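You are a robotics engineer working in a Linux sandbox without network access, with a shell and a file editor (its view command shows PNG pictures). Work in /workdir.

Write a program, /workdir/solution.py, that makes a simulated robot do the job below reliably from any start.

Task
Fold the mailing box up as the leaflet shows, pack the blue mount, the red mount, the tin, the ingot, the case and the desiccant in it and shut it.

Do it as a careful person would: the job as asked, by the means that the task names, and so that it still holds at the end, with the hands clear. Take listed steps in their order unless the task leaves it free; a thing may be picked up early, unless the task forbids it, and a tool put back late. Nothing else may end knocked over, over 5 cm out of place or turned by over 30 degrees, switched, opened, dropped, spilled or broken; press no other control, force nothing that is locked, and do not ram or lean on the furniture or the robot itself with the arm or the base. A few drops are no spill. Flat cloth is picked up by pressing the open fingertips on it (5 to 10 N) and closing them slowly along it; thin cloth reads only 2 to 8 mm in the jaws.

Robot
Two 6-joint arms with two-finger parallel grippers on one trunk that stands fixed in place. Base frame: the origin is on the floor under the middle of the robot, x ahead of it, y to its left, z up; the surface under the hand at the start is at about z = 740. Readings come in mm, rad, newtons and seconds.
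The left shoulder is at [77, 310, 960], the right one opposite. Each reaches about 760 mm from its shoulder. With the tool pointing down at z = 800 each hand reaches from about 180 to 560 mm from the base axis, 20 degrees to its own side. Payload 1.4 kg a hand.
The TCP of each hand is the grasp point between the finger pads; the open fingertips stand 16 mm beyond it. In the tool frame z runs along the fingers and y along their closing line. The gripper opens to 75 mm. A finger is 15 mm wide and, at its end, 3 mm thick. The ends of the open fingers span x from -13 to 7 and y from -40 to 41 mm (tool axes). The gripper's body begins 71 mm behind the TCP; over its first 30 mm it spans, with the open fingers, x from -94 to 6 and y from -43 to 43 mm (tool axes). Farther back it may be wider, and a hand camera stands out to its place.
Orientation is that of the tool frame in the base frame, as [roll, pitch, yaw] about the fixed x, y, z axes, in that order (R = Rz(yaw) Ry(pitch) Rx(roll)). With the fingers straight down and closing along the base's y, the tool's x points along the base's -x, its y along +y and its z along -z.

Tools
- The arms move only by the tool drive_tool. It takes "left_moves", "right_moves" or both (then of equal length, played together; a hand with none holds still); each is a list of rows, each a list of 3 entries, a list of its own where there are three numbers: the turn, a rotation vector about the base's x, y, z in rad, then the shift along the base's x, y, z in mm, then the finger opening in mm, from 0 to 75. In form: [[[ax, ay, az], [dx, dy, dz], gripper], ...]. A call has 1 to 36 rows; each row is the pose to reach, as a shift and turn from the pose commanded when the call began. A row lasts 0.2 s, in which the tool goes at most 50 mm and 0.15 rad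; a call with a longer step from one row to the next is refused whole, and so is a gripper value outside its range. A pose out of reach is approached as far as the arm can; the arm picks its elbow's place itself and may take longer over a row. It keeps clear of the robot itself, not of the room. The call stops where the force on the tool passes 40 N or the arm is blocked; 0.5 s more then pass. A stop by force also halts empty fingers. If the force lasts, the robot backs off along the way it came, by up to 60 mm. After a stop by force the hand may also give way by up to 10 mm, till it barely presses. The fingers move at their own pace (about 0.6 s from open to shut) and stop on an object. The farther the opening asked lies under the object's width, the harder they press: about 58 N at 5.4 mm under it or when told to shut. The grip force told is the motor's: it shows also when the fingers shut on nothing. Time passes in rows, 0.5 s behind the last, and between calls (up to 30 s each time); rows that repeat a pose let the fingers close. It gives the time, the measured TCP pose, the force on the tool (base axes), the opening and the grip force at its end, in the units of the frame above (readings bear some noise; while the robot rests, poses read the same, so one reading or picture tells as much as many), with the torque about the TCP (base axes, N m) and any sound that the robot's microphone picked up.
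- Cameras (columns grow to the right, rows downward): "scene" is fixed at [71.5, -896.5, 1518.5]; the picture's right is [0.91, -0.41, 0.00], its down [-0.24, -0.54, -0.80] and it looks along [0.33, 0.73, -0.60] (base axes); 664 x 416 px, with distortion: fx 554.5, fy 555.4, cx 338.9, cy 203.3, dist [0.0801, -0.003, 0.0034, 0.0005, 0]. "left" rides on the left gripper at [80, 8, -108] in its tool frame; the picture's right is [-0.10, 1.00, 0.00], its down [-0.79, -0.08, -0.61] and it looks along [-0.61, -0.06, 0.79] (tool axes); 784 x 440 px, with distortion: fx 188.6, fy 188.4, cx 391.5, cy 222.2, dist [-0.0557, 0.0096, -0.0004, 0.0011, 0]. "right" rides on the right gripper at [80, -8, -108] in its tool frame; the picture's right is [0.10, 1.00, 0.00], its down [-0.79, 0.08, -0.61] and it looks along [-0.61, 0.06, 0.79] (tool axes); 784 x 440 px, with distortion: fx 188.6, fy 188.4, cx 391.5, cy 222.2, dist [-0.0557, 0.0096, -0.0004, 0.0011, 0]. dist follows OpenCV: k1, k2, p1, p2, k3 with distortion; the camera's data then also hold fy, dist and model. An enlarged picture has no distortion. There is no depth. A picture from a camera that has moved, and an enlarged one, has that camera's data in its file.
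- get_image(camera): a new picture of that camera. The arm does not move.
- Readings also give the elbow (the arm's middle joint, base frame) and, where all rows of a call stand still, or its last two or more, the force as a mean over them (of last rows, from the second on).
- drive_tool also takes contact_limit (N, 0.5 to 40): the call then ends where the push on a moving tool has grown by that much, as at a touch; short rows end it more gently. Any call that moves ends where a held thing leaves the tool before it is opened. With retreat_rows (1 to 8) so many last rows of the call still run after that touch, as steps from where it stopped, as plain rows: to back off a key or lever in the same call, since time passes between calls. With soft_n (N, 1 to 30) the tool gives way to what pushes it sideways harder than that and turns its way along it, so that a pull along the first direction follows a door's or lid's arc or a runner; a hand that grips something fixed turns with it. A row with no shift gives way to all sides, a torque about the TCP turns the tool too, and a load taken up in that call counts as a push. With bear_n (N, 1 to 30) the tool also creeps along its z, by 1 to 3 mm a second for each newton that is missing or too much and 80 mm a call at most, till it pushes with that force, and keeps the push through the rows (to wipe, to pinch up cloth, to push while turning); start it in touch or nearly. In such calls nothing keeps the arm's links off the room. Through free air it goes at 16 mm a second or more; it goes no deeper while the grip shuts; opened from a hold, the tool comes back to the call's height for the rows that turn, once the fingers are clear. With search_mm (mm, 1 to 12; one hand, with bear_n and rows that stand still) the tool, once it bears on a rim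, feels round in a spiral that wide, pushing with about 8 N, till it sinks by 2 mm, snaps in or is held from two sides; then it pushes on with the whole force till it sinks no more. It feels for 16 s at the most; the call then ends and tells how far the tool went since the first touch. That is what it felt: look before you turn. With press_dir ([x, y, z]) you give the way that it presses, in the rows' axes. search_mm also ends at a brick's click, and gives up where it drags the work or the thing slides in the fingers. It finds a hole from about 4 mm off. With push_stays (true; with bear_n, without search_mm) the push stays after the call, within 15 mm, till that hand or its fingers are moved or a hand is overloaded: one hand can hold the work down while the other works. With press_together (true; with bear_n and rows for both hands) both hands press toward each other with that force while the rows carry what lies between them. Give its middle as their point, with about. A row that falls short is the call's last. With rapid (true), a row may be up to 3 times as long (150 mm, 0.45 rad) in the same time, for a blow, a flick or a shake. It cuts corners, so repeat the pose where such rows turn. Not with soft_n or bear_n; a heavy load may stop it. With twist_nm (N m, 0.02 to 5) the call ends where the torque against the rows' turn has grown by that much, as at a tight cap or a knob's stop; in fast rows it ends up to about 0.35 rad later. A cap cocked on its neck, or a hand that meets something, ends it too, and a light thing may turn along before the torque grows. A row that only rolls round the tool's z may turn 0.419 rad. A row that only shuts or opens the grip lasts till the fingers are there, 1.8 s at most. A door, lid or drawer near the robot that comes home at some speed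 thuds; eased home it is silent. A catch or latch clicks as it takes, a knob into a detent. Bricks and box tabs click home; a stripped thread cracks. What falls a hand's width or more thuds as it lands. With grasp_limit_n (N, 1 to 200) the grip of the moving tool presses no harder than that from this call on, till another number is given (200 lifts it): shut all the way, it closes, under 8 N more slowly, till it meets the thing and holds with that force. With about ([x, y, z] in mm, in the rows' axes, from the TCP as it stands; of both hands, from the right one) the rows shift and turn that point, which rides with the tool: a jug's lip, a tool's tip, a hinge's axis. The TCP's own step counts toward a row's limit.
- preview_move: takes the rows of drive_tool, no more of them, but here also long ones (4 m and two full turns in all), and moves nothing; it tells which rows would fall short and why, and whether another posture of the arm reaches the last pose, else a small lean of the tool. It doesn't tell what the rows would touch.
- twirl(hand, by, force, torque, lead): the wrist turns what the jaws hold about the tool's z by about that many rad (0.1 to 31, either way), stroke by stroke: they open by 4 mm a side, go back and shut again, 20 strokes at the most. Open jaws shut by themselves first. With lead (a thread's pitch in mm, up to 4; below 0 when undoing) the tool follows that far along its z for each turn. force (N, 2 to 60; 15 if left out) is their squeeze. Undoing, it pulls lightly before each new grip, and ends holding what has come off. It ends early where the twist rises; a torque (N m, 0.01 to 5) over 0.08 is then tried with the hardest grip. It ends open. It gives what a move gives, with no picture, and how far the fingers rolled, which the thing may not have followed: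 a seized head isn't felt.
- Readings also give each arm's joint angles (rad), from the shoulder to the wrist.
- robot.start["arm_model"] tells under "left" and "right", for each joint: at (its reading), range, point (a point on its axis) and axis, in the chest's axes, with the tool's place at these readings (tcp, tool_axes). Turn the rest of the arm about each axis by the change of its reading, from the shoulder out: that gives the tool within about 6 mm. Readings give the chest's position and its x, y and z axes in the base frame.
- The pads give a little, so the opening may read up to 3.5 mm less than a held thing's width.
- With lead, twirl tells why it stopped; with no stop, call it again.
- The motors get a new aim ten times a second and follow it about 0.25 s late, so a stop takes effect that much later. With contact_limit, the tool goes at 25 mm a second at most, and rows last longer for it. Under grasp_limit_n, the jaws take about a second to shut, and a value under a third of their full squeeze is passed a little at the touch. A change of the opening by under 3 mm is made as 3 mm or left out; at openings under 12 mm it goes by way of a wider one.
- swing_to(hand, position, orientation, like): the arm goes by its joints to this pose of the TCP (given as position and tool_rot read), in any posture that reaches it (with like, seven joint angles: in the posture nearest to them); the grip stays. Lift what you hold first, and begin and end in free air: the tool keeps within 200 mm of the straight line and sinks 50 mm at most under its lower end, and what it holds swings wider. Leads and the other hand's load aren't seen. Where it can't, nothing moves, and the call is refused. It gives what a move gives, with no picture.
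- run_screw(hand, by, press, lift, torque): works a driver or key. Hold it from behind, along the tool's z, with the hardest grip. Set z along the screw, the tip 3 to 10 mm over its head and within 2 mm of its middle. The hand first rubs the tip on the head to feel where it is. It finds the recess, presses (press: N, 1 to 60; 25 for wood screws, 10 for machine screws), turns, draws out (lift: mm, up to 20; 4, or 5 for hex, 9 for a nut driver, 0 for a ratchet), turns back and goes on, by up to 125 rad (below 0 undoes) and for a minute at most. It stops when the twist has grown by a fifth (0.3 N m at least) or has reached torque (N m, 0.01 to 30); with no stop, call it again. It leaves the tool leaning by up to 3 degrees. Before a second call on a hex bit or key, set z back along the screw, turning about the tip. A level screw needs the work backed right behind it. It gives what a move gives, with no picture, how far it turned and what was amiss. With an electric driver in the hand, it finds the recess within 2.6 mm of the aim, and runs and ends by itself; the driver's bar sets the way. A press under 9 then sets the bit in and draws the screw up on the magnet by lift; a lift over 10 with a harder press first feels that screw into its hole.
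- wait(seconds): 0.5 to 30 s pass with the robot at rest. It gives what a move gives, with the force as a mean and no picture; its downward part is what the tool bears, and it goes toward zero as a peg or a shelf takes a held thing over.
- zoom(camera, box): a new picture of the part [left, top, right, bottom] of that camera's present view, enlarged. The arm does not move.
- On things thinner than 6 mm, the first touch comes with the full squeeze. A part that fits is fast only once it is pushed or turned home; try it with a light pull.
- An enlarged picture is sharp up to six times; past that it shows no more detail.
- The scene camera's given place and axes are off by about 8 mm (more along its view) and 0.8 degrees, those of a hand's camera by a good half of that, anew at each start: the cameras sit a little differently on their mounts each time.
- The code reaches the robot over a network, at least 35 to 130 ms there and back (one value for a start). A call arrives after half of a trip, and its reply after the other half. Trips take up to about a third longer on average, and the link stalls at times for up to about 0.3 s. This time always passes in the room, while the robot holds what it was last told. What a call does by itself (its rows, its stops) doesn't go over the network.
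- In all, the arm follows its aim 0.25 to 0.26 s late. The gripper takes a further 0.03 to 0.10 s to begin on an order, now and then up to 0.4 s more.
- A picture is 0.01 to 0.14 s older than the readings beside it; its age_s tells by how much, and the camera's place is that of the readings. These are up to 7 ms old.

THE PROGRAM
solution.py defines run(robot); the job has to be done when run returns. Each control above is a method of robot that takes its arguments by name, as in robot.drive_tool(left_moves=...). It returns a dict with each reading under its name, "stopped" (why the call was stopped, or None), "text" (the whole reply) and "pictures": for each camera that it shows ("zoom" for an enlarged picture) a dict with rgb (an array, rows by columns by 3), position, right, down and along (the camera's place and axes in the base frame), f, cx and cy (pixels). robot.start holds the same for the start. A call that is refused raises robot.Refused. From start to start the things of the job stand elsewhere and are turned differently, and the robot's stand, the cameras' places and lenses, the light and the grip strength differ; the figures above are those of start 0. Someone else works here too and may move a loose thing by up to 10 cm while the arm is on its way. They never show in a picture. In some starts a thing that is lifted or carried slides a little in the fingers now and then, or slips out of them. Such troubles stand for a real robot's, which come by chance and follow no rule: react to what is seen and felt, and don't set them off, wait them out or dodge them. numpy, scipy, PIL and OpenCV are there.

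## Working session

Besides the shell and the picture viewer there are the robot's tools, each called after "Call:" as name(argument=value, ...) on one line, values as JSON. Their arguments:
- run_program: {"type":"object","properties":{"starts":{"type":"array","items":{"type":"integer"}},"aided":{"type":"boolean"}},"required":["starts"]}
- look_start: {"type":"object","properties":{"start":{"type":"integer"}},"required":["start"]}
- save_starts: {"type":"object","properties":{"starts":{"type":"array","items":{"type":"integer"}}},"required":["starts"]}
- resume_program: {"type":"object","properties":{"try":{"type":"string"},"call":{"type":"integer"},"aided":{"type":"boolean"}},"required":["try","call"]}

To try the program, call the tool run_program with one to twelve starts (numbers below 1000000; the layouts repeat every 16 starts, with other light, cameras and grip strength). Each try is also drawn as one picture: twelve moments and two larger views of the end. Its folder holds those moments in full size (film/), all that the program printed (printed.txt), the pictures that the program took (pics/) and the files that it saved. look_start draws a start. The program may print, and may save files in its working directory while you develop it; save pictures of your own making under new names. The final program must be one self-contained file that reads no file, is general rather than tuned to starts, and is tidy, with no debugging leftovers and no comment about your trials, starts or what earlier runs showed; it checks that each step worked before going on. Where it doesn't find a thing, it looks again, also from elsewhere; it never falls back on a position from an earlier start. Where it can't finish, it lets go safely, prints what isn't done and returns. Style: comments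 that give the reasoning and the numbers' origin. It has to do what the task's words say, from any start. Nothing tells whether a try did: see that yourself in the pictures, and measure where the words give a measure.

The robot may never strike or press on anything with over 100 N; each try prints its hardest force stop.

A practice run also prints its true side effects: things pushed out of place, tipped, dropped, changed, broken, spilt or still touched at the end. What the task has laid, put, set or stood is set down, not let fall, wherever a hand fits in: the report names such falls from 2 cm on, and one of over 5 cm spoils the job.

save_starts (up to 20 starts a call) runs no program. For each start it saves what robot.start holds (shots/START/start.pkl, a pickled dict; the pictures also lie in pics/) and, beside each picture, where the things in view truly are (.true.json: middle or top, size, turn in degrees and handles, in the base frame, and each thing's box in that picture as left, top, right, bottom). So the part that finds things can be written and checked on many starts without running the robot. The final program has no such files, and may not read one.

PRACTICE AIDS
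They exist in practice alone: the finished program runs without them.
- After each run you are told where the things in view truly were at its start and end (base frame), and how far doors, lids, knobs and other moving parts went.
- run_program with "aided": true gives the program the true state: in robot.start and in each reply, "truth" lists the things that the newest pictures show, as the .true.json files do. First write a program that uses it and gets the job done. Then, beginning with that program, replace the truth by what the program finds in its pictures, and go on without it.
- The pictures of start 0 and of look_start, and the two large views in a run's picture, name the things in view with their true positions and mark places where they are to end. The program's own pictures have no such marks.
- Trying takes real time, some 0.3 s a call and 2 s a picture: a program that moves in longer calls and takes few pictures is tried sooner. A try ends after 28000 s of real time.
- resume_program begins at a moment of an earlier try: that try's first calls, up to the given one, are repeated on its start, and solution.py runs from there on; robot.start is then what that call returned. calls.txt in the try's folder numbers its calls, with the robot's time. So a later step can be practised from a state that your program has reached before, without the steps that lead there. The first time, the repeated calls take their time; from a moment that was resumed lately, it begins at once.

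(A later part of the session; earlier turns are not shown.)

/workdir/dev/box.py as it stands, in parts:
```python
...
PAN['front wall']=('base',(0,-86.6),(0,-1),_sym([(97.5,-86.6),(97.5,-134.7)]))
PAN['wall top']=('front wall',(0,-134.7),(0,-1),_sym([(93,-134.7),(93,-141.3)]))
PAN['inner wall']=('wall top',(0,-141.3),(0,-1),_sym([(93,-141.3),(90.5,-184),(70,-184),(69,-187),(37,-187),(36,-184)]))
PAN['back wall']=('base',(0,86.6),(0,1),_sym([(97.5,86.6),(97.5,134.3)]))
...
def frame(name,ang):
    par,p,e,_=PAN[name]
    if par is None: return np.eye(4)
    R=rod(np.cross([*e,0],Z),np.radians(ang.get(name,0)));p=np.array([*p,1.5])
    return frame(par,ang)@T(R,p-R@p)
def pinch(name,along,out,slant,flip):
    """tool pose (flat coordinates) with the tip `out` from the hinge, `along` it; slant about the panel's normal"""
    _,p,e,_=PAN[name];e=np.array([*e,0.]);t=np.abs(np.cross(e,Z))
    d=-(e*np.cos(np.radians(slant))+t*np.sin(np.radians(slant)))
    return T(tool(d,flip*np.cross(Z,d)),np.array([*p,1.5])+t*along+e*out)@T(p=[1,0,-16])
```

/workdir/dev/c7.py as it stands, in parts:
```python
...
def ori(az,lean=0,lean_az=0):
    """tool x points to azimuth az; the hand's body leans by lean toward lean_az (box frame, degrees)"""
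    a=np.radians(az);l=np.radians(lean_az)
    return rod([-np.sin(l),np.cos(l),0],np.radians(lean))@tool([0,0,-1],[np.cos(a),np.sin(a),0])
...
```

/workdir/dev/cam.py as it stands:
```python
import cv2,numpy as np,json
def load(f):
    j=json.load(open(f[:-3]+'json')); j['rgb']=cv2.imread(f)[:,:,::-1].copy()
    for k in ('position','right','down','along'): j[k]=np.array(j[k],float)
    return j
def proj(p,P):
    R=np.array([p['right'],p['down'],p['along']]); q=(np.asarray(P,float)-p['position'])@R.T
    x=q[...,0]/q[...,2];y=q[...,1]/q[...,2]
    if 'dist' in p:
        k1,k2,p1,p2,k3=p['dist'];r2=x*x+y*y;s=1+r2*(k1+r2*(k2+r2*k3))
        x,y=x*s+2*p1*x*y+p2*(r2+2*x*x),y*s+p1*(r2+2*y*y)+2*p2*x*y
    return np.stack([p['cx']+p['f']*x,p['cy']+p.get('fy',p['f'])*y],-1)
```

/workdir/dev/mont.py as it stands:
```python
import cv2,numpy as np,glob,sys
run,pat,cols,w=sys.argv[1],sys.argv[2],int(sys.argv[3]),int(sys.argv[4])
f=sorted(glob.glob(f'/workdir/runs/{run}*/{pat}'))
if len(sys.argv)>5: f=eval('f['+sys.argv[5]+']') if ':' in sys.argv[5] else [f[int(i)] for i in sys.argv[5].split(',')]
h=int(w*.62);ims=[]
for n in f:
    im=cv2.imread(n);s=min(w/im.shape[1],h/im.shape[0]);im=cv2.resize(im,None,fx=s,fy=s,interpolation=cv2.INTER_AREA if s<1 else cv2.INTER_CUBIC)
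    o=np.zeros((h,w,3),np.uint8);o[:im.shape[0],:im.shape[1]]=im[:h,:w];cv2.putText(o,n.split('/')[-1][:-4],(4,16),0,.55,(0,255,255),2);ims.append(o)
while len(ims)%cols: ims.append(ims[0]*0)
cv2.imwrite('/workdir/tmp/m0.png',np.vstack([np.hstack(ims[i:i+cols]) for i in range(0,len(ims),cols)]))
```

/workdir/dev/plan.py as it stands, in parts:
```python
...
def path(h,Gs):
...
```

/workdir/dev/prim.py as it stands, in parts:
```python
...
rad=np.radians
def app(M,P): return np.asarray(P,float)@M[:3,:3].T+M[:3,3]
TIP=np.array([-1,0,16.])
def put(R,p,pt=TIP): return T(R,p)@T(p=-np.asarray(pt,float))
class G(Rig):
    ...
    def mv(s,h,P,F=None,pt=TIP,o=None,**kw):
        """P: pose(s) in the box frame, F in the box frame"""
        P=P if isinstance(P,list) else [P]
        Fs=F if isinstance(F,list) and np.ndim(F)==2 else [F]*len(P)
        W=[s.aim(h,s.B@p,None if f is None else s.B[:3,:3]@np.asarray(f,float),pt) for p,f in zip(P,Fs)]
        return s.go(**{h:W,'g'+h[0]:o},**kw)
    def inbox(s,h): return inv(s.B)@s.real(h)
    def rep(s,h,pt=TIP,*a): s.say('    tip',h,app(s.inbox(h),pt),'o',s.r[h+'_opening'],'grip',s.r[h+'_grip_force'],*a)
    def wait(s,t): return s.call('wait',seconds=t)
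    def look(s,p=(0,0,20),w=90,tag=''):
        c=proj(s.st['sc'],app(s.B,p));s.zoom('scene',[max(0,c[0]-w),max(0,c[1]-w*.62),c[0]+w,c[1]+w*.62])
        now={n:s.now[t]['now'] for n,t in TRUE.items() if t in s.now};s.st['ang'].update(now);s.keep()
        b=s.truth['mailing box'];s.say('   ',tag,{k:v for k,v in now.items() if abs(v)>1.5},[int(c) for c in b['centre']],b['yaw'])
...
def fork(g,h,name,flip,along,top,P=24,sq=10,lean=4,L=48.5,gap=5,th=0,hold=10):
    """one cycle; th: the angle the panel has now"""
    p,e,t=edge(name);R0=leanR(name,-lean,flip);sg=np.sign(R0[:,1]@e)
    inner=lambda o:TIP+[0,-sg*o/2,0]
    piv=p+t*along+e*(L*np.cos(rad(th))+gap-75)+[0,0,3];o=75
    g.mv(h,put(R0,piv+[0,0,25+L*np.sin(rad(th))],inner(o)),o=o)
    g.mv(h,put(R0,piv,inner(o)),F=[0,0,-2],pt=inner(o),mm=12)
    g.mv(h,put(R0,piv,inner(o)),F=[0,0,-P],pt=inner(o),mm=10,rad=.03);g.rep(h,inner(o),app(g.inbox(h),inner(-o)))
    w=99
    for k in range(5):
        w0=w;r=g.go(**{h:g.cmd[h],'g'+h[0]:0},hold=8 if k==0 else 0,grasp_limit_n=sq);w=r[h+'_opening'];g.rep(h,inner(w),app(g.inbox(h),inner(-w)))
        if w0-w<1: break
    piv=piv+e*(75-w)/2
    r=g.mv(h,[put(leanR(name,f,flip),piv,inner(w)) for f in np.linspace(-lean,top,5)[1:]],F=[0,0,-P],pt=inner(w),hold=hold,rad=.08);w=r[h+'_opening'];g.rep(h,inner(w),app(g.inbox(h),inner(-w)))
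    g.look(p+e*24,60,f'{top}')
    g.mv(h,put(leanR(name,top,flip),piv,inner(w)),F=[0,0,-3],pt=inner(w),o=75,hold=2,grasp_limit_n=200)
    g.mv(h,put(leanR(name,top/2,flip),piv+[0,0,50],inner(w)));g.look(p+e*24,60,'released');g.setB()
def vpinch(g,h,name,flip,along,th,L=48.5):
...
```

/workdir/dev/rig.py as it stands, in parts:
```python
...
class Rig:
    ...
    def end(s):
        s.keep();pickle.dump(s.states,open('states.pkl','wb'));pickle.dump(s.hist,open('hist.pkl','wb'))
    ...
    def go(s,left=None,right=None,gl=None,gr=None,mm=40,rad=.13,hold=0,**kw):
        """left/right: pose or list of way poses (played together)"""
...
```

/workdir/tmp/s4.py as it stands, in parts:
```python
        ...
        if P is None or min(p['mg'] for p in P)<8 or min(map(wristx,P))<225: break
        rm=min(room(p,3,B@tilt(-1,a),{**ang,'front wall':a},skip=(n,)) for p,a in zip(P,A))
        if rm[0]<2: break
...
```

View /workdir/tmp/m0.png

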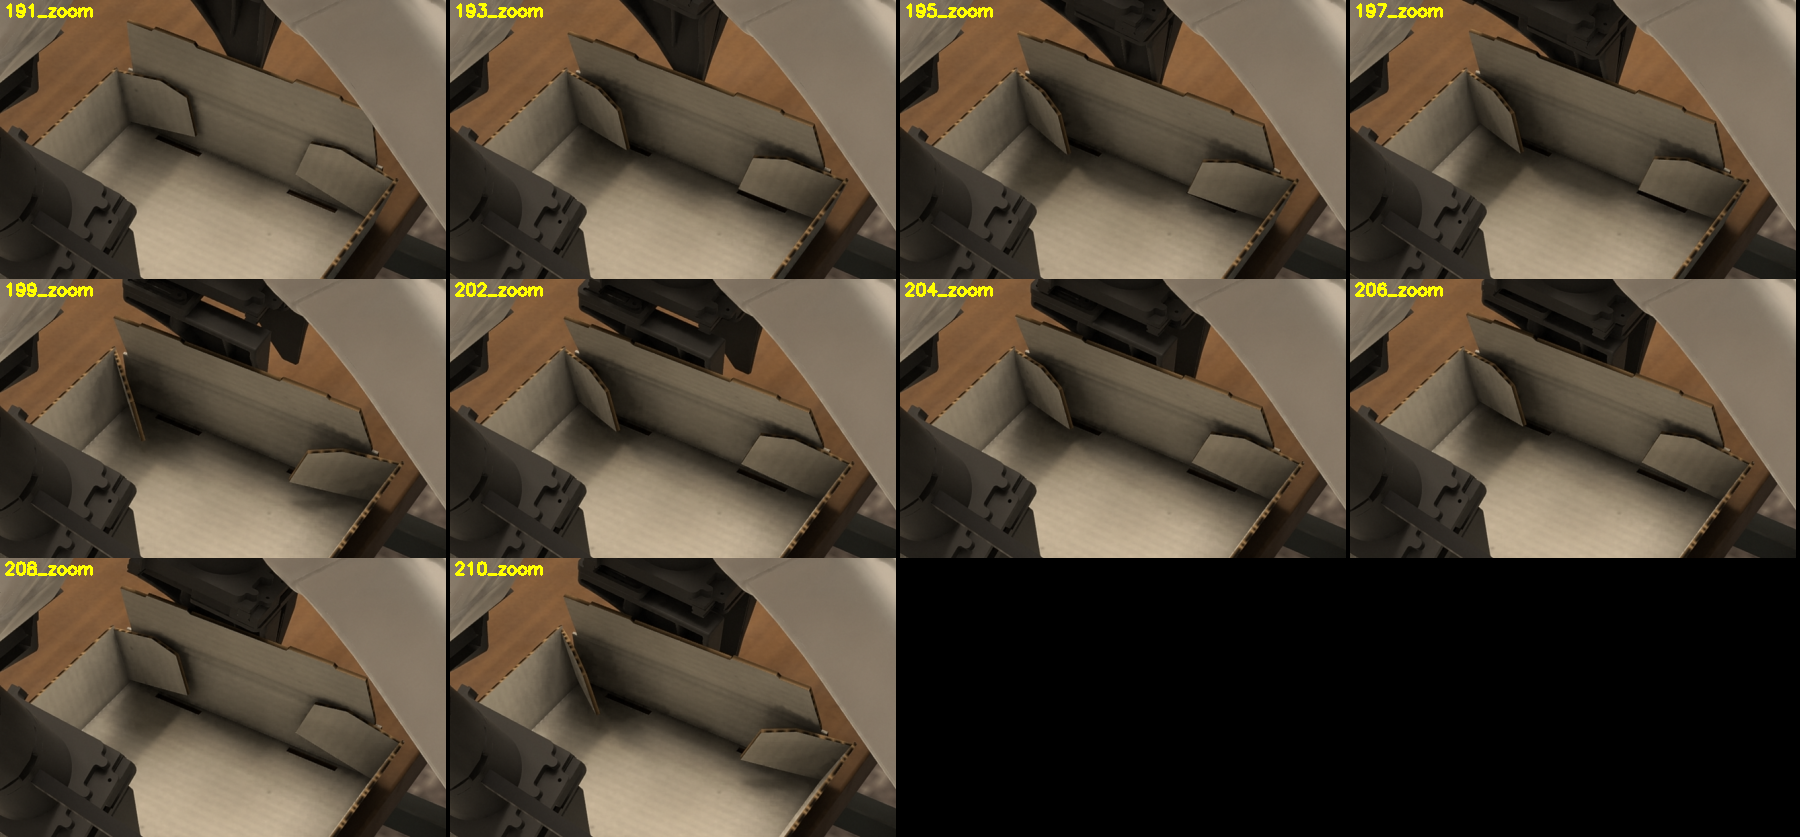

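```bash
cd /workdir && cat > dev/exp.py <<'E'
from prim import *
def run(robot):
    g=G(robot,('033',142))
    try: main(g)
    except Short: pass
    finally: g.end()
def wall(w,f): return frame('inner wall',{'front wall':w,'wall top':f/2,'inner wall':f/2})
def main(g):
    h='right';L=lambda tag:g.look((0,-90,40),70,tag)
    flip=1 if pinch('inner wall',0,0,0,1)[0,0]<0 else -1
    at=lambda w,f,r=18:wall(w,f)@pinch('inner wall',0,r,-14,flip)
    g.mv(h,at(24,20,85),o=32);g.mv(h,at(24,20),mm=20);g.mv(h,at(24,20),o=0,hold=3);g.rep(h);L('pinched')
    g.mv(h,[at(15,40),at(8,65),at(4,90),at(3,118)],F=[[0,0,-3],[0,0,-5],[0,0,-6],[0,0,-7]],rad=.08);g.wait(5);g.rep(h);L('folded')
    g.mv(h,[at(15,102),at(30,85),at(50,66),at(70,50)],F=[[0,0,-4],[0,0,0],[0,2,1],[0,4,1]],rad=.08,mm=8);g.wait(2);g.rep(h);L('raised')
    g.mv(h,[at(55,55),at(40,60)],rad=.08,mm=8);g.mv(h,at(40,60),o=24,hold=1);g.mv(h,at(40,60,70));L('released')
E
```

```text
(no output)
```

Call:
resume_program(try="033_start7", call=142, aided=true)

```text
start 7: the program ran to its end; ended at 266 s after 5 calls; force stops 0; side effects: rt box is still touched; rt box inner is still touched; picture: runs/035_start7/film.png
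truly, at the start (base frame, mm): mailing box middle [468.0, 92.0, 741.0], turned -3.0 degrees; blue mount middle [373.0, -186.0, 749.0], turned -61.0 degrees; mailing box inside top [468.0, 94.0, 743.0], turned -3.0 degrees; red mount middle [502.0, -272.0, 749.0], turned -158.0 degrees; tin middle [481.0, -377.0, 750.0], turned 49.0 degrees; ingot middle [696.0, -197.0, 748.0], turned -62.0 degrees; case middle [607.0, -236.0, 749.0], turned 175.0 degrees; desiccant middle [401.0, -302.0, 751.0], turned 25.0 degrees; mailing box left front ear middle [342.0, -14.0, 741.0], turned to -0.0 degrees (shut 90.0, open 0.0); mailing box left side middle [348.0, 99.0, 741.0], turned to 0.0 degrees (shut 90.0, open 0.0); mailing box left back ear middle [354.0, 209.0, 741.0], turned to 0.0 degrees (shut 90.0, open 0.0); mailing box front wall middle [463.0, -18.0, 741.0], turned to -0.0 degrees (shut 90.0, open 0.0); mailing box wall top middle [461.0, -45.0, 741.0], turned to -0.0 degrees (shut 90.0, open 0.0); mailing box inner wall middle [460.0, -72.0, 741.0], turned to 0.0 degrees (shut 90.0, open 0.0); mailing box back wall middle [474.0, 203.0, 741.0], turned to -0.0 degrees (shut 90.0, open 0.0); mailing box left lid wing middle [369.0, 317.0, 741.0], turned to 0.0 degrees (shut 90.0, open 0.0)
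truly, at the end (base frame, mm): mailing box middle [400.0, 140.0, 741.0], turned 1.0 degrees; blue mount middle [373.0, -186.0, 749.0], turned -61.0 degrees; mailing box inside top [400.0, 142.0, 743.0], turned 1.0 degrees; red mount middle [502.0, -272.0, 749.0], turned -158.0 degrees; tin middle [481.0, -377.0, 750.0], turned 49.0 degrees; ingot middle [696.0, -197.0, 748.0], turned -62.0 degrees; case middle [607.0, -236.0, 749.0], turned 175.0 degrees; desiccant middle [401.0, -302.0, 751.0], turned 25.0 degrees; mailing box inner wall middle [401.0, 9.0, 764.0], turned to 107.8 degrees (shut 90.0, open 0.0); mailing box wall top middle [401.0, 2.0, 742.0], turned to 7.3 degrees (shut 90.0, open 0.0); mailing box front wall middle [401.0, 30.0, 741.0], turned to -0.1 degrees (shut 90.0, open 0.0); mailing box back wall middle [399.0, 251.0, 741.0], turned to 0.1 degrees (shut 90.0, open 0.0); mailing box left front ear middle [327.0, 50.0, 771.0], turned to 77.3 degrees (shut 90.0, open 0.0); mailing box right front ear middle [474.0, 51.0, 770.0], turned to 76.8 degrees (shut 90.0, open 0.0); mailing box left back ear middle [297.0, 250.0, 765.0], turned to 0.1 degrees (shut 90.0, open 0.0); mailing box right back ear middle [500.0, 252.0, 765.0], turned to -1.0 degrees (shut 90.0, open 0.0)
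truly, parts that move: mailing box left front ear turns from 90 (shut) to 0 (open) degrees: -0 at the start, -0 to 82.7 on the way, 77.3 at the end; mailing box left side turns from 90 (shut) to 0 (open) degrees: 0 at the start, 0 to 82.3 on the way, 77.8 at the end; mailing box left back ear turns from 90 (shut) to 0 (open) degrees: 0 at the start, 0 to 0.1 on the way, 0.1 at the end; mailing box front wall turns from 90 (shut) to 0 (open) degrees: -0 at the start, -0.1 to 58.7 on the way, -0.1 at the end; mailing box wall top turns from 90 (shut) to 0 (open) degrees: -0 at the start, -0 to 7.3 on the way, 7.3 at the end; mailing box inner wall turns from 90 (shut) to 0 (open) degrees: 0 at the start, 0 to 107.8 on the way, 107.8 at the end; mailing box back wall turns from 90 (shut) to 0 (open) degrees: -0 at the start, -1.9 to 0.1 on the way, 0.1 at the end; mailing box left lid wing turns from 90 (shut) to 0 (open) degrees: 0 at the start, 0 to 0 on the way, 0 at the end
```

```bash
cd /workdir && grep -v '] go' runs/035_start7/log.txt;  python3 dev/mont.py 035 'pics/*zoom.png' 4 450 -4:
```

```text
[145]     tip right [   0.4 -148.1   39.5] o 2.0 grip 53.2
[146]     pinched {'near front ear': 77.3, 'far front ear': 76.8, 'front wall': 27.3, 'wall top': 7.2, 'inner wall': 8.5} [400, 141, 741] 1.0
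[146] UNREACH right [  -0.  -128.5   25.3] 10 [ 51.3  88.1   7.8  88.  122.3  46.9]
[147] SHORT right hand out of reach, approached as far as the arm can: row 19 (row 19: joint 4 at its end (1 is at the shoulder); short by 4.0 mm and 0.035 rad)
right joints allow a turn about the tool's z of: [1.222, 0.0]
chest position: [-0.4, -0.2, 959.9]
che
```

View /workdir/tmp/m0.png

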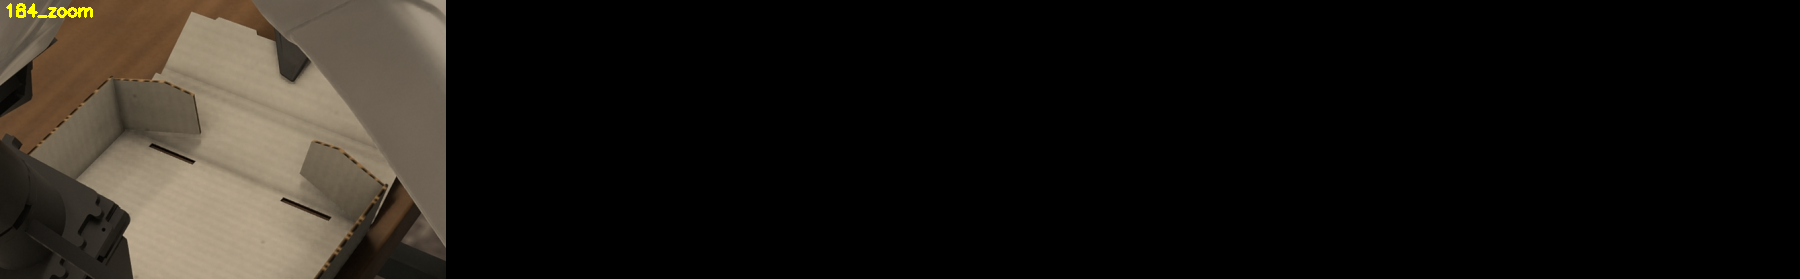

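```bash
cd /workdir && python3 - <<'E'
import sys,pickle;sys.path.insert(0,'dev')
from prim import *
h=pickle.load(open('runs/035_start7/hist.pkl','rb'))
for e in h[-3:]:
    r=e[5];print(e[0],e[1],r['right_position'],r['right_contact_force'],r['right_torque'],e[4]['right'][:3,3],r['right_opening'],r['right_grip_force'])
print(h[-1][3]['text'][:600])
for run,ns in (('034',range(152,162)),):
  for e in pickle.load(open(f'runs/{run}_start7/hist.pkl','rb')):
    if e[1]=='drive_tool': r=e[5];print(e[0],np.array(r['right_position'])-e[4]['right'][:3,3],r['right_contact_force'],r['right_torque'])
E
ls runs/035_start7/film; python3 dev/mont.py 035 'film/*.png' 2 660 -2:
```

```text
145 drive_tool [400.5, -16.5, 792.5] [-1.9, -0.3, 1.2] [0.06, -0.04, -0.11] [400.1 -17.3 790.3] 2.0 53.2
146 zoom [400.5, -16.5, 792.5] [-1.9, -0.3, 1.2] [0.06, -0.04, -0.11] [400.1 -17.3 790.3] 2.0 53.2
147 drive_tool [397.6, 22.2, 782.4] [4.0, 2.0, 7.0] [0.06, 0.64, -0.17] [387.1  22.8 758. ] 2.0 53.5
t: 265.7
left_position: [398.8, 201.3, 754.2]
left_tool_rot: [-2.585, -0.002, 3.077]
left_contact_force: [0.8, 0.0, 17.3]
left_torque: [-0.05, 0.13, -0.07]
left_opening: 0.0
left_grip_force: 40.1
left_joint angles: [0.035, 0.798, 0.0, 1.78, 0.583, 1.014, -0.033]
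left_elbow: [269.0, 293.0, 1144.1]
right_position: [397.6, 22.2, 782.4]
right_tool_rot: [-2.669, 0.218, -2.967]
right_contact_force: [4.0, 2.0, 7.0]
right_torque: [0.06, 0.64, -0.17]
right_opening: 2.0
right_grip_force: 53.5
right_joint angles: [0.873, 1.421, 0.0, 0.351, 1.536, 2.065, 0.792]
right_elbow: [241.1, -84.9, 998.9]
right han
152 [  0.2 -16.7  -4.8] [9.9, 6.6, 0.9] [-0.21, 0.06, -0.05]
154 [  2.7 -21.    2.8] [-11.7, -16.0, 0.5] [0.0, -0.14, 0.01]
156 [  3.7 -22.2  12.6] [9.2, 6.2, 3.5] [-0.1, 0.19, 0.08]
158 [  4.7 -15.3  19. ] [4.0, -0.1, 8.2] [-0.03, 0.13, 0.03]
160 [  3.1 -13.9   8.4] [3.9, 1.6, 3.3] [0.08, -0.01, 0.01]
162 [ 3.5 -3.6 12.7] [0.8, -0.8, 4.2] [0.08, 0.03, 0.01]
164 [ 0.2 -8.2 15.2] [-2.5, -3.9, 5.0] [0.15, 0.06, 0.02]
166 [ -3.2 -11.4  12. ] [-6.8, -8.7, 4.2] [0.17, 0.03, 0.06]
168 [-2.2 -3.5  8.7] [1.6, 1.0, 3.6] [0.04, 0.1, 0.05]
170 [ -2.3 -11.8   8.6] [0.7, -0.9, 3.4] [0.11, 0.06, 0.0]
00_221s.png
01_221s.png
02_233s.png
03_233s.png
04_233s.png
05_247s.png
06_247s.png
07_261s.png
08_261s.png
09_261s.png
10_266s.png
11_266s.png
```

View /workdir/tmp/m0.png

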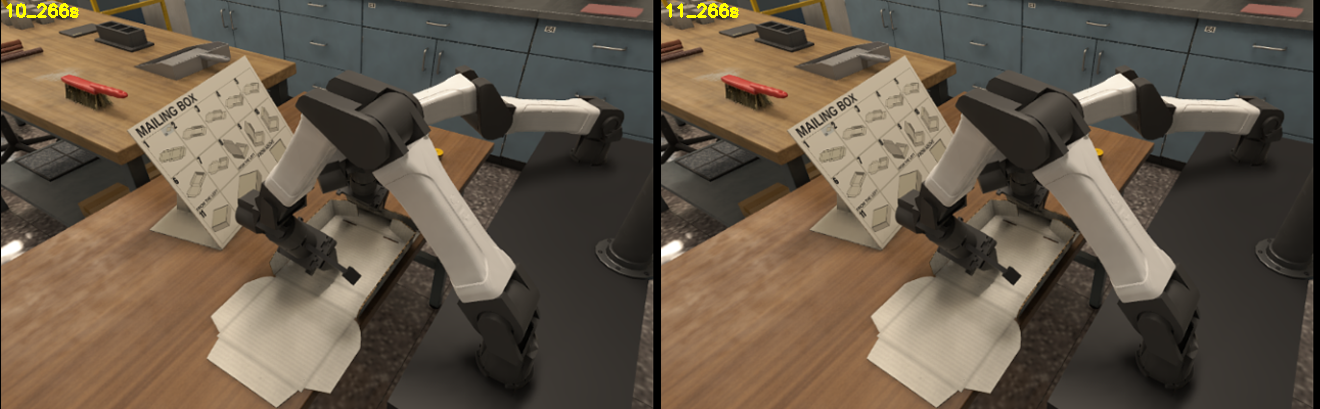

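```bash
cd /workdir && cat > dev/exp.py <<'E'
from prim import *
def run(robot):
    g=G(robot,('035',146))
    try: main(g)
    except Short: pass
    finally: g.end()
def wall(w,f,t=4): return frame('inner wall',{'front wall':w,'wall top':t,'inner wall':f-t})
def main(g):
    h='right';L=lambda tag:g.look((0,-90,40),70,tag)
    flip=1 if pinch('inner wall',0,0,0,1)[0,0]<0 else -1
    at=lambda w,f,r=18:wall(w,f)@pinch('inner wall',0,r,-14,flip)
    g.mv(h,[at(15,40),at(8,65),at(4,90),at(3,108)],F=[[0,0,-2],[0,0,-2],[0,0,-2],[0,0,-2]],rad=.08);g.wait(5);g.rep(h);L('folded')
    g.mv(h,[at(15,92),at(30,75),at(50,56),at(65,45)],F=[[0,0,-1],[0,0,0],[0,1,1],[0,2,1]],rad=.08,mm=8);g.wait(2);g.rep(h);L('raised')
    g.mv(h,[at(50,52),at(36,58)],rad=.08,mm=8);g.mv(h,at(36,58),o=24,hold=1);g.mv(h,at(36,58,70));L('released')
    S=rod([0,1,0],rad(-8));lead=lambda o:TIP+[0,o/2,0]
    def P(w,f,l,o,t=4,r=33): return put(S@ori(180,l,-90),app(wall(w,f,t),[0,-141.3-r,0]),lead(o))
    g.mv(h,T(p=[0,-50,40])@P(36,58,30,45),o=45);g.mv(h,T(p=[0,-20,0])@P(36,58,30,45))
    for w,f,l,o,t,fv,fz in ((60,65,28,45,4,1.5,0),(84,75,22,45,4,1,-1.5),(86,100,12,45,6,0,-3),(87,130,4,40,10,-1,-3),(88,155,0,28,35,0,-3)):
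        g.mv(h,P(w,f,l,o,t),F=[0,fv,fz],pt=lead(o),o=[o],mm=6,rad=.04);g.rep(h,lead(o),app(P(w,f,l,o,t),lead(o)));L((w,f))
    g.mv(h,put(S@ori(180),[0,-83,22]),o=[10],F=[0,0,-2],mm=2,hold=3);g.rep(h);L('shut')
    g.go(gr=0,hold=3);g.rep(h);L('shut')
    g.go(gr=35,hold=3);L('open')
E
```

```text
(no output)
```

Call:
resume_program(try="035_start7", call=146, aided=true)

```text
start 7: the program ran to its end; ended at 299 s after 28 calls; force stops 0; side effects: none; picture: runs/036_start7/film.png
truly, at the start (base frame, mm): mailing box middle [468.0, 92.0, 741.0], turned -3.0 degrees; blue mount middle [373.0, -186.0, 749.0], turned -61.0 degrees; mailing box inside top [468.0, 94.0, 743.0], turned -3.0 degrees; red mount middle [502.0, -272.0, 749.0], turned -158.0 degrees; tin middle [481.0, -377.0, 750.0], turned 49.0 degrees; ingot middle [696.0, -197.0, 748.0], turned -62.0 degrees; case middle [607.0, -236.0, 749.0], turned 175.0 degrees; desiccant middle [401.0, -302.0, 751.0], turned 25.0 degrees; mailing box left front ear middle [342.0, -14.0, 741.0], turned to -0.0 degrees (shut 90.0, open 0.0); mailing box left side middle [348.0, 99.0, 741.0], turned to 0.0 degrees (shut 90.0, open 0.0); mailing box left back ear middle [354.0, 209.0, 741.0], turned to 0.0 degrees (shut 90.0, open 0.0); mailing box front wall middle [463.0, -18.0, 741.0], turned to -0.0 degrees (shut 90.0, open 0.0); mailing box wall top middle [461.0, -45.0, 741.0], turned to -0.0 degrees (shut 90.0, open 0.0); mailing box inner wall middle [460.0, -72.0, 741.0], turned to 0.0 degrees (shut 90.0, open 0.0); mailing box back wall middle [474.0, 203.0, 741.0], turned to -0.0 degrees (shut 90.0, open 0.0); mailing box left lid wing middle [369.0, 317.0, 741.0],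 turned to 0.0 degrees (shut 90.0, open 0.0)
truly, at the end (base frame, mm): mailing box middle [399.0, 158.0, 741.0], turned 1.0 degrees; blue mount middle [373.0, -186.0, 749.0], turned -61.0 degrees; mailing box inside top [399.0, 159.0, 743.0], turned 1.0 degrees; red mount middle [502.0, -272.0, 749.0], turned -158.0 degrees; tin middle [481.0, -377.0, 750.0], turned 49.0 degrees; ingot middle [696.0, -197.0, 748.0], turned -62.0 degrees; case middle [607.0, -236.0, 749.0], turned 175.0 degrees; desiccant middle [401.0, -302.0, 751.0], turned 25.0 degrees; mailing box inner wall middle [403.0, 13.0, 777.0], turned to 63.9 degrees (shut 90.0, open 0.0); mailing box wall top middle [402.0, 21.0, 753.0], turned to 1.4 degrees (shut 90.0, open 0.0); mailing box front wall middle [402.0, 48.0, 747.0], turned to 13.0 degrees (shut 90.0, open 0.0); mailing box back wall middle [397.0, 269.0, 741.0], turned to -0.0 degrees (shut 90.0, open 0.0); mailing box right front ear middle [475.0, 70.0, 771.0], turned to 77.2 degrees (shut 90.0, open 0.0); mailing box left front ear middle [327.0, 67.0, 771.0], turned to 77.5 degrees (shut 90.0, open 0.0); mailing box left side middle [297.0, 155.0, 765.0], turned to 77.1 degrees (shut 90.0, open 0.0); mailing box right side middle [501.0, 160.0, 765.0], turned to 77.9 degrees (shut 90.0, open 0.0)
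truly, parts that move: mailing box left front ear turns from 90 (shut) to 0 (open) degrees: -0 at the start, -0 to 78 on the way, 77.5 at the end; mailing box left side turns from 90 (shut) to 0 (open) degrees: 0 at the start, 0 to 77.8 on the way, 77.1 at the end; mailing box left back ear turns from 90 (shut) to 0 (open) degrees: 0 at the start, 0 to 0.1 on the way, 0.1 at the end; mailing box front wall turns from 90 (shut) to 0 (open) degrees: -0 at the start, -0 to 53 on the way, 13 at the end; mailing box wall top turns from 90 (shut) to 0 (open) degrees: -0 at the start, -0 to 10.7 on the way, 1.4 at the end; mailing box inner wall turns from 90 (shut) to 0 (open) degrees: 0 at the start, 0 to 114 on the way, 63.9 at the end; mailing box back wall turns from 90 (shut) to 0 (open) degrees: -0 at the start, -0 to 0.1 on the way, -0 at the end; mailing box left lid wing turns from 90 (shut) to 0 (open) degrees: 0 at the start, 0 to 0 on the way, 0 at the end
```

```bash
cd /workdir && grep -v '] go' runs/036_start7/log.txt; grep -i 'click\|sound' runs/036_start7/log.txt | cut -c1-250; python3 dev/mont.py 036 'pics/*zoom.png' 4 450 -11:
```

```text
[148]     tip right [   2.2 -129.8   26.9] o 2.0 grip 53.8
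[149]     folded {'near front ear': 77.3, 'far front ear': 76.8, 'front wall': 2.8, 'wall top': 9.5, 'inner wall': 94.9} [400, 140, 741] 1.0
[149] UNREACH right [   0.  -103.1   68.2] 17 [ 50.7  77.5  15.6  88.  115.   44.9]
[151]     tip right [   3.7 -105.4   68. ] o 2.0 grip 53.5
[152]     raised {'near front ear': 78.0, 'far front ear': 78.5, 'front wall': 53.0, 'wall top': 3.0, 'inner wall': 52.8} [400, 140, 741] 1.0
[156]     released {'near side': 77.2, 'near front ear': 77.9, 'front wall': 24.0, 'inner wall': 54.0} [400, 140, 741] 1.0
[159]     tip right [  1.2 -92.3  82.8] o 45.1 grip 0.3 [  0.  -95.8  77. ]
[160]     (60, 65) {'near front ear': 77.9, 'far front ear': 77.5, 'front wall': 25.8, 'wall top': 2.2, 'inner wall': 63.1} [400, 140, 741] 1.0
[161]     tip right [  2.6 -68.3  69.5] o 45.2 grip 0.3 [  0.  -61.6  69.2]
[162]     (84, 75) {'near front ear': 77.9, 'far front ear': 77.5, 'front wall': 29.7, 'wall top': 6.8, 'inner wall': 89.6} [400, 140, 741] 1.0
[163]     tip right [  3.8 -72.7  50.6] o 45.2 grip 0.8 [  0.  -56.7  54.1]
[164]     (86, 100) {'near front ear': 77.9, 'far front ear': 77.5, 'front wall': 16.8, 'wall top': 7.2, 'inner wall': 98.1} [400, 140, 741] 1.0
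[165]     tip right [  3.  -86.7  32.7] o 39.6 grip 1.4 [  0.  -61.1  37.4]
[166]     (87, 130) {'near front ear': 77.9, 'far front ear': 77.5, 'front wall': 6.4, 'wall top': 6.7, 'inner wall': 97.1} [400, 140, 741] 1.0
[167]     tip right [  3.4 -90.3  26.5] o 28.7 grip 1.7 [  0.  -68.4  26.4]
[168]     (88, 155) {'near front ear': 77.9, 'far front ear': 77.5, 'front wall': 5.2, 'wall top': 8.7, 'inner wall': 114.0} [400, 140, 741] 1.0
[169]     tip right [   4.1 -119.6   31.9] o 10.0 grip 0.7
[170]     shut {'near side': 77.1, 'near front ear': 77.7, 'far side': 77.9, 'far front ear': 77.3, 'front wall': 11.7, 'wall top': 2.0, 'inner wall': 79.7} [400, 153, 742] 1.0
[171]     tip right [   5.5 -116.5   30.3] o 2.0 grip 54.4
[172]     shut {'near side': 77.1, 'near front ear': 77.5, 'far side': 77.9, 'far front ear': 77.2, 'front wall': 13.1, 'wall top': 3.9, 'inner wall': 79.3} [399, 157, 742] 1.0
[174]     open {'near side': 77.1, 'near front ear': 77.5, 'far side': 77.9, 'far front ear': 77.2, 'front wall': 13.0, 'inner wall': 63.9} [399, 158, 741] 1.0
```

View /workdir/tmp/m0.png

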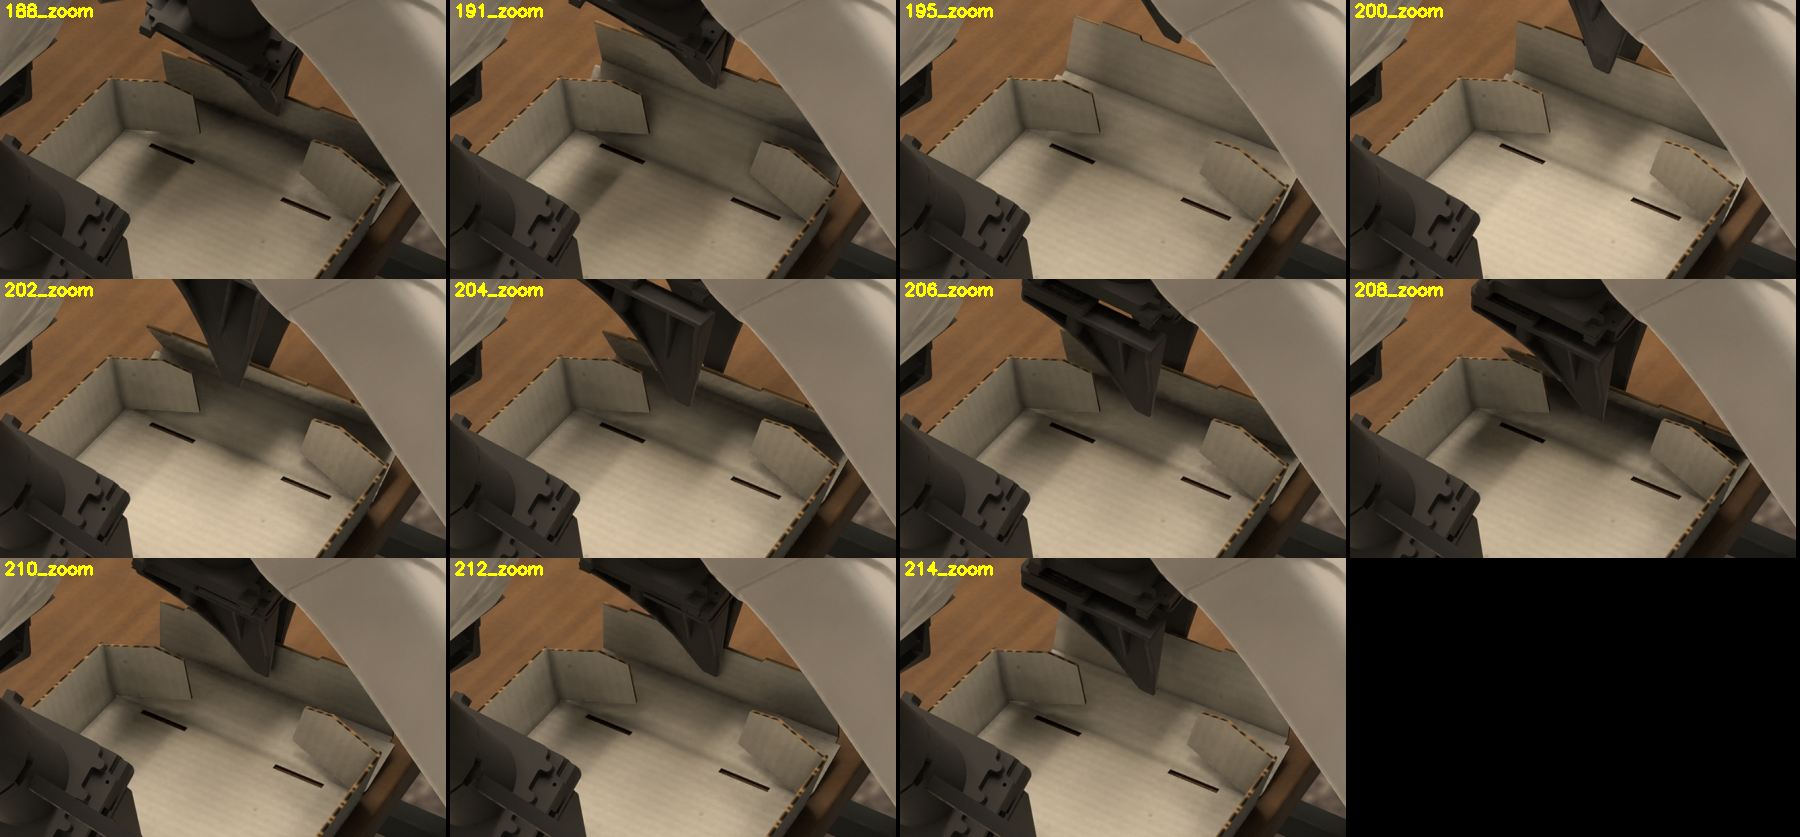

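```bash
cd /workdir && cat > dev/exp.py <<'E'
from prim import *
def run(robot):
    g=G(robot,('036',156))
    try: main(g)
    except Short: pass
    finally: g.end()
def main(g):
    h='right';L=lambda tag:g.look((0,-90,40),70,tag)
    S=rod([0,1,0],rad(-8));trail=lambda o:TIP+[0,-o/2,0]
    def P(v,z,l,o): return put(S@ori(180,l,-90),[0,v,z],trail(o))
    g.mv(h,T(p=[0,-70,40])@g.inbox(h),o=42);g.mv(h,[P(-215,70,48,42),P(-205,12,48,42)])
    for v,z,l,o,fv,fz in ((-160,15,48,42,1,0),(-120,27,48,42,1.5,0),(-93,36,45,42,1.5,-1),(-91,36,25,42,0,-2),(-91,35,8,39,0,-3),(-90,27,0,32,0,-3),(-89,22,0,22,0,-3)):
        g.mv(h,P(v,z,l,o),F=[0,fv,fz],o=[o],mm=8,rad=.05);g.rep(h,trail(o),app(g.inbox(h),trail(-o)));L((v,z,l,o))
    g.mv(h,put(S@ori(180),[0,-83,22]),o=[10],F=[0,0,-2],mm=2,hold=3);g.rep(h);L('shut')
    g.go(gr=0,hold=3);g.rep(h);L('shut')
    g.go(gr=35,hold=3);L('open')
E
```

```text
(no output)
```

Call:
resume_program(try="036_start7", call=156, aided=true)

```text
start 7: the program ran to its end; ended at 303 s after 22 calls; force stops 0; side effects: rt box is still touched; rt box inner is still touched; picture: runs/037_start7/film.png
truly, at the start (base frame, mm): mailing box middle [468.0, 92.0, 741.0], turned -3.0 degrees; blue mount middle [373.0, -186.0, 749.0], turned -61.0 degrees; mailing box inside top [468.0, 94.0, 743.0], turned -3.0 degrees; red mount middle [502.0, -272.0, 749.0], turned -158.0 degrees; tin middle [481.0, -377.0, 750.0], turned 49.0 degrees; ingot middle [696.0, -197.0, 748.0], turned -62.0 degrees; case middle [607.0, -236.0, 749.0], turned 175.0 degrees; desiccant middle [401.0, -302.0, 751.0], turned 25.0 degrees; mailing box left front ear middle [342.0, -14.0, 741.0], turned to -0.0 degrees (shut 90.0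, open 0.0); mailing box left side middle [348.0, 99.0, 741.0], turned to 0.0 degrees (shut 90.0, open 0.0); mailing box left back ear middle [354.0, 209.0, 741.0], turned to 0.0 degrees (shut 90.0, open 0.0); mailing box front wall middle [463.0, -18.0, 741.0], turned to -0.0 degrees (shut 90.0, open 0.0); mailing box wall top middle [461.0, -45.0, 741.0], turned to -0.0 degrees (shut 90.0, open 0.0); mailing box inner wall middle [460.0, -72.0, 741.0], turned to 0.0 degrees (shut 90.0, open 0.0); mailing box back wall middle [474.0, 203.0, 741.0], turned to -0.0 degrees (shut 90.0, open 0.0); mailing box left lid wing middle [369.0, 317.0, 741.0], turned to 0.0 degrees (shut 90.0, open 0.0)
truly, at the end (base frame, mm): mailing box middle [400.0, 141.0, 741.0], turned 1.0 degrees; blue mount middle [373.0, -186.0, 749.0], turned -61.0 degrees; mailing box inside top [400.0, 142.0, 743.0], turned 1.0 degrees; red mount middle [502.0, -272.0, 749.0], turned -158.0 degrees; tin middle [481.0, -377.0, 750.0], turned 49.0 degrees; ingot middle [696.0, -197.0, 748.0], turned -62.0 degrees; case middle [607.0, -236.0, 749.0], turned 175.0 degrees; desiccant middle [401.0, -302.0, 751.0], turned 25.0 degrees; mailing box wall top middle [401.0, 58.0, 793.0], turned to 9.6 degrees (shut 90.0, open 0.0); mailing box inner wall middle [401.0, 82.0, 796.0], turned to 77.5 degrees (shut 90.0, open 0.0); mailing box front wall middle [401.0, 56.0, 766.0], turned to 93.6 degrees (shut 90.0, open 0.0); mailing box back wall middle [399.0, 251.0, 742.0], turned to 0.2 degrees (shut 90.0, open 0.0); mailing box left front ear middle [327.0, 66.0, 771.0], turned to 108.1 degrees (shut 90.0, open 0.0); mailing box right front ear middle [475.0, 68.0, 771.0], turned to 108.8 degrees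 (shut 90.0, open 0.0); mailing box left back ear middle [297.0, 250.0, 765.0], turned to 0.1 degrees (shut 90.0, open 0.0); mailing box right back ear middle [501.0, 252.0, 765.0], turned to -0.9 degrees (shut 90.0, open 0.0)
truly, parts that move: mailing box left front ear turns from 90 (shut) to 0 (open) degrees: -0 at the start, -0 to 108.1 on the way, 108.1 at the end; mailing box left side turns from 90 (shut) to 0 (open) degrees: 0 at the start, 0 to 77.8 on the way, 77.2 at the end; mailing box left back ear turns from 90 (shut) to 0 (open) degrees: 0 at the start, 0 to 0.1 on the way, 0.1 at the end; mailing box front wall turns from 90 (shut) to 0 (open) degrees: -0 at the start, -0 to 93.6 on the way, 93.6 at the end; mailing box wall top turns from 90 (shut) to 0 (open) degrees: -0 at the start, -0 to 10.7 on the way, 9.6 at the end; mailing box inner wall turns from 90 (shut) to 0 (open) degrees: 0 at the start, 0 to 94.9 on the way, 77.5 at the end; mailing box back wall turns from 90 (shut) to 0 (open) degrees: -0 at the start, -0 to 0.2 on the way, 0.2 at the end; mailing box left lid wing turns from 90 (shut) to 0 (open) degrees: 0 at the start, 0 to 0 on the way, 0 at the end
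```

```bash
cd /workdir && grep -v '] go' runs/037_start7/log.txt; grep -i 'click\|sound' runs/037_start7/log.txt | cut -c1-250; python3 dev/mont.py 037 'pics/*zoom.png' 4 450 -10:
```

```text
[159]     tip right [   0.3 -160.    19.2] o 42.0 grip 0.1 [  -4.4 -132.1   50.3]
[160]     (-160, 15, 48, 42) {'near front ear': 77.9, 'far front ear': 77.5, 'front wall': 29.1, 'wall top': 2.2, 'inner wall': 59.5} [400, 140, 741] 1.0
[161]     tip right [   1.  -123.6   29.6] o 42.0 grip 0.0 [ -3.2 -95.8  60.8]
[162]     (-120, 27, 48, 42) {'near front ear': 79.3, 'far front ear': 79.8, 'front wall': 57.7, 'wall top': 5.2, 'inner wall': 72.2} [400, 140, 741] 1.0
[163]     tip right [  1.  -95.5  37. ] o 42.0 grip 0.0 [ -3.1 -66.   66.6]
[164]     (-93, 36, 45, 42) {'near front ear': 85.3, 'far front ear': 85.9, 'front wall': 76.9, 'wall top': 4.9, 'inner wall': 71.6} [400, 140, 741] 1.0
[165]     tip right [ -0.  -94.2  40.9] o 42.2 grip 0.5 [ -2.6 -56.3  58.8]
[166]     (-91, 36, 25, 42) {'near front ear': 94.7, 'far front ear': 88.1, 'front wall': 84.8, 'wall top': 6.1, 'inner wall': 78.5} [400, 140, 741] 1.0
[167]     tip right [ -0.7 -87.5  49.2] o 39.1 grip 0.3 [ -1.8 -49.1  55.8]
[168]     (-91, 35, 8, 39) {'near front ear': 104.8, 'far front ear': 96.9, 'front wall': 91.8, 'wall top': 6.2, 'inner wall': 78.8} [400, 140, 741] 1.0
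[169]     tip right [ -1.2 -81.4  51.6] o 32.5 grip 1.1 [ -1.6 -49.4  53.3]
[170]     (-90, 27, 0, 32) {'near front ear': 105.3, 'far front ear': 96.9, 'front wall': 91.8, 'wall top': 6.8, 'inner wall': 82.0} [400, 140, 741] 1.0
[171]     tip right [  0.2 -80.3  51.7] o 23.6 grip 7.8 [  0.  -58.3  52.7]
[172]     (-89, 22, 0, 22) {'near front ear': 104.8, 'far front ear': 98.6, 'front wall': 92.0, 'wall top': 8.2, 'inner wall': 82.8} [400, 141, 741] 1.0
[173]     tip right [  1.4 -75.2  53.2] o 10.9 grip 6.3
[174]     shut {'near front ear': 94.9, 'far front ear': 95.0, 'front wall': 91.3, 'wall top': 8.3, 'inner wall': 83.5} [400, 141, 741] 1.0
[175]     tip right [  1.6 -77.7  55. ] o 0.0 grip 41.2
[176]     shut {'near front ear': 90.4, 'far front ear': 90.4, 'front wall': 90.2, 'wall top': 6.1, 'inner wall': 76.7} [400, 141, 741] 1.0
[178]     open {'near front ear': 108.1, 'far front ear': 108.8, 'front wall': 93.6, 'wall top': 9.6, 'inner wall': 77.5} [400, 141, 741] 1.0
```

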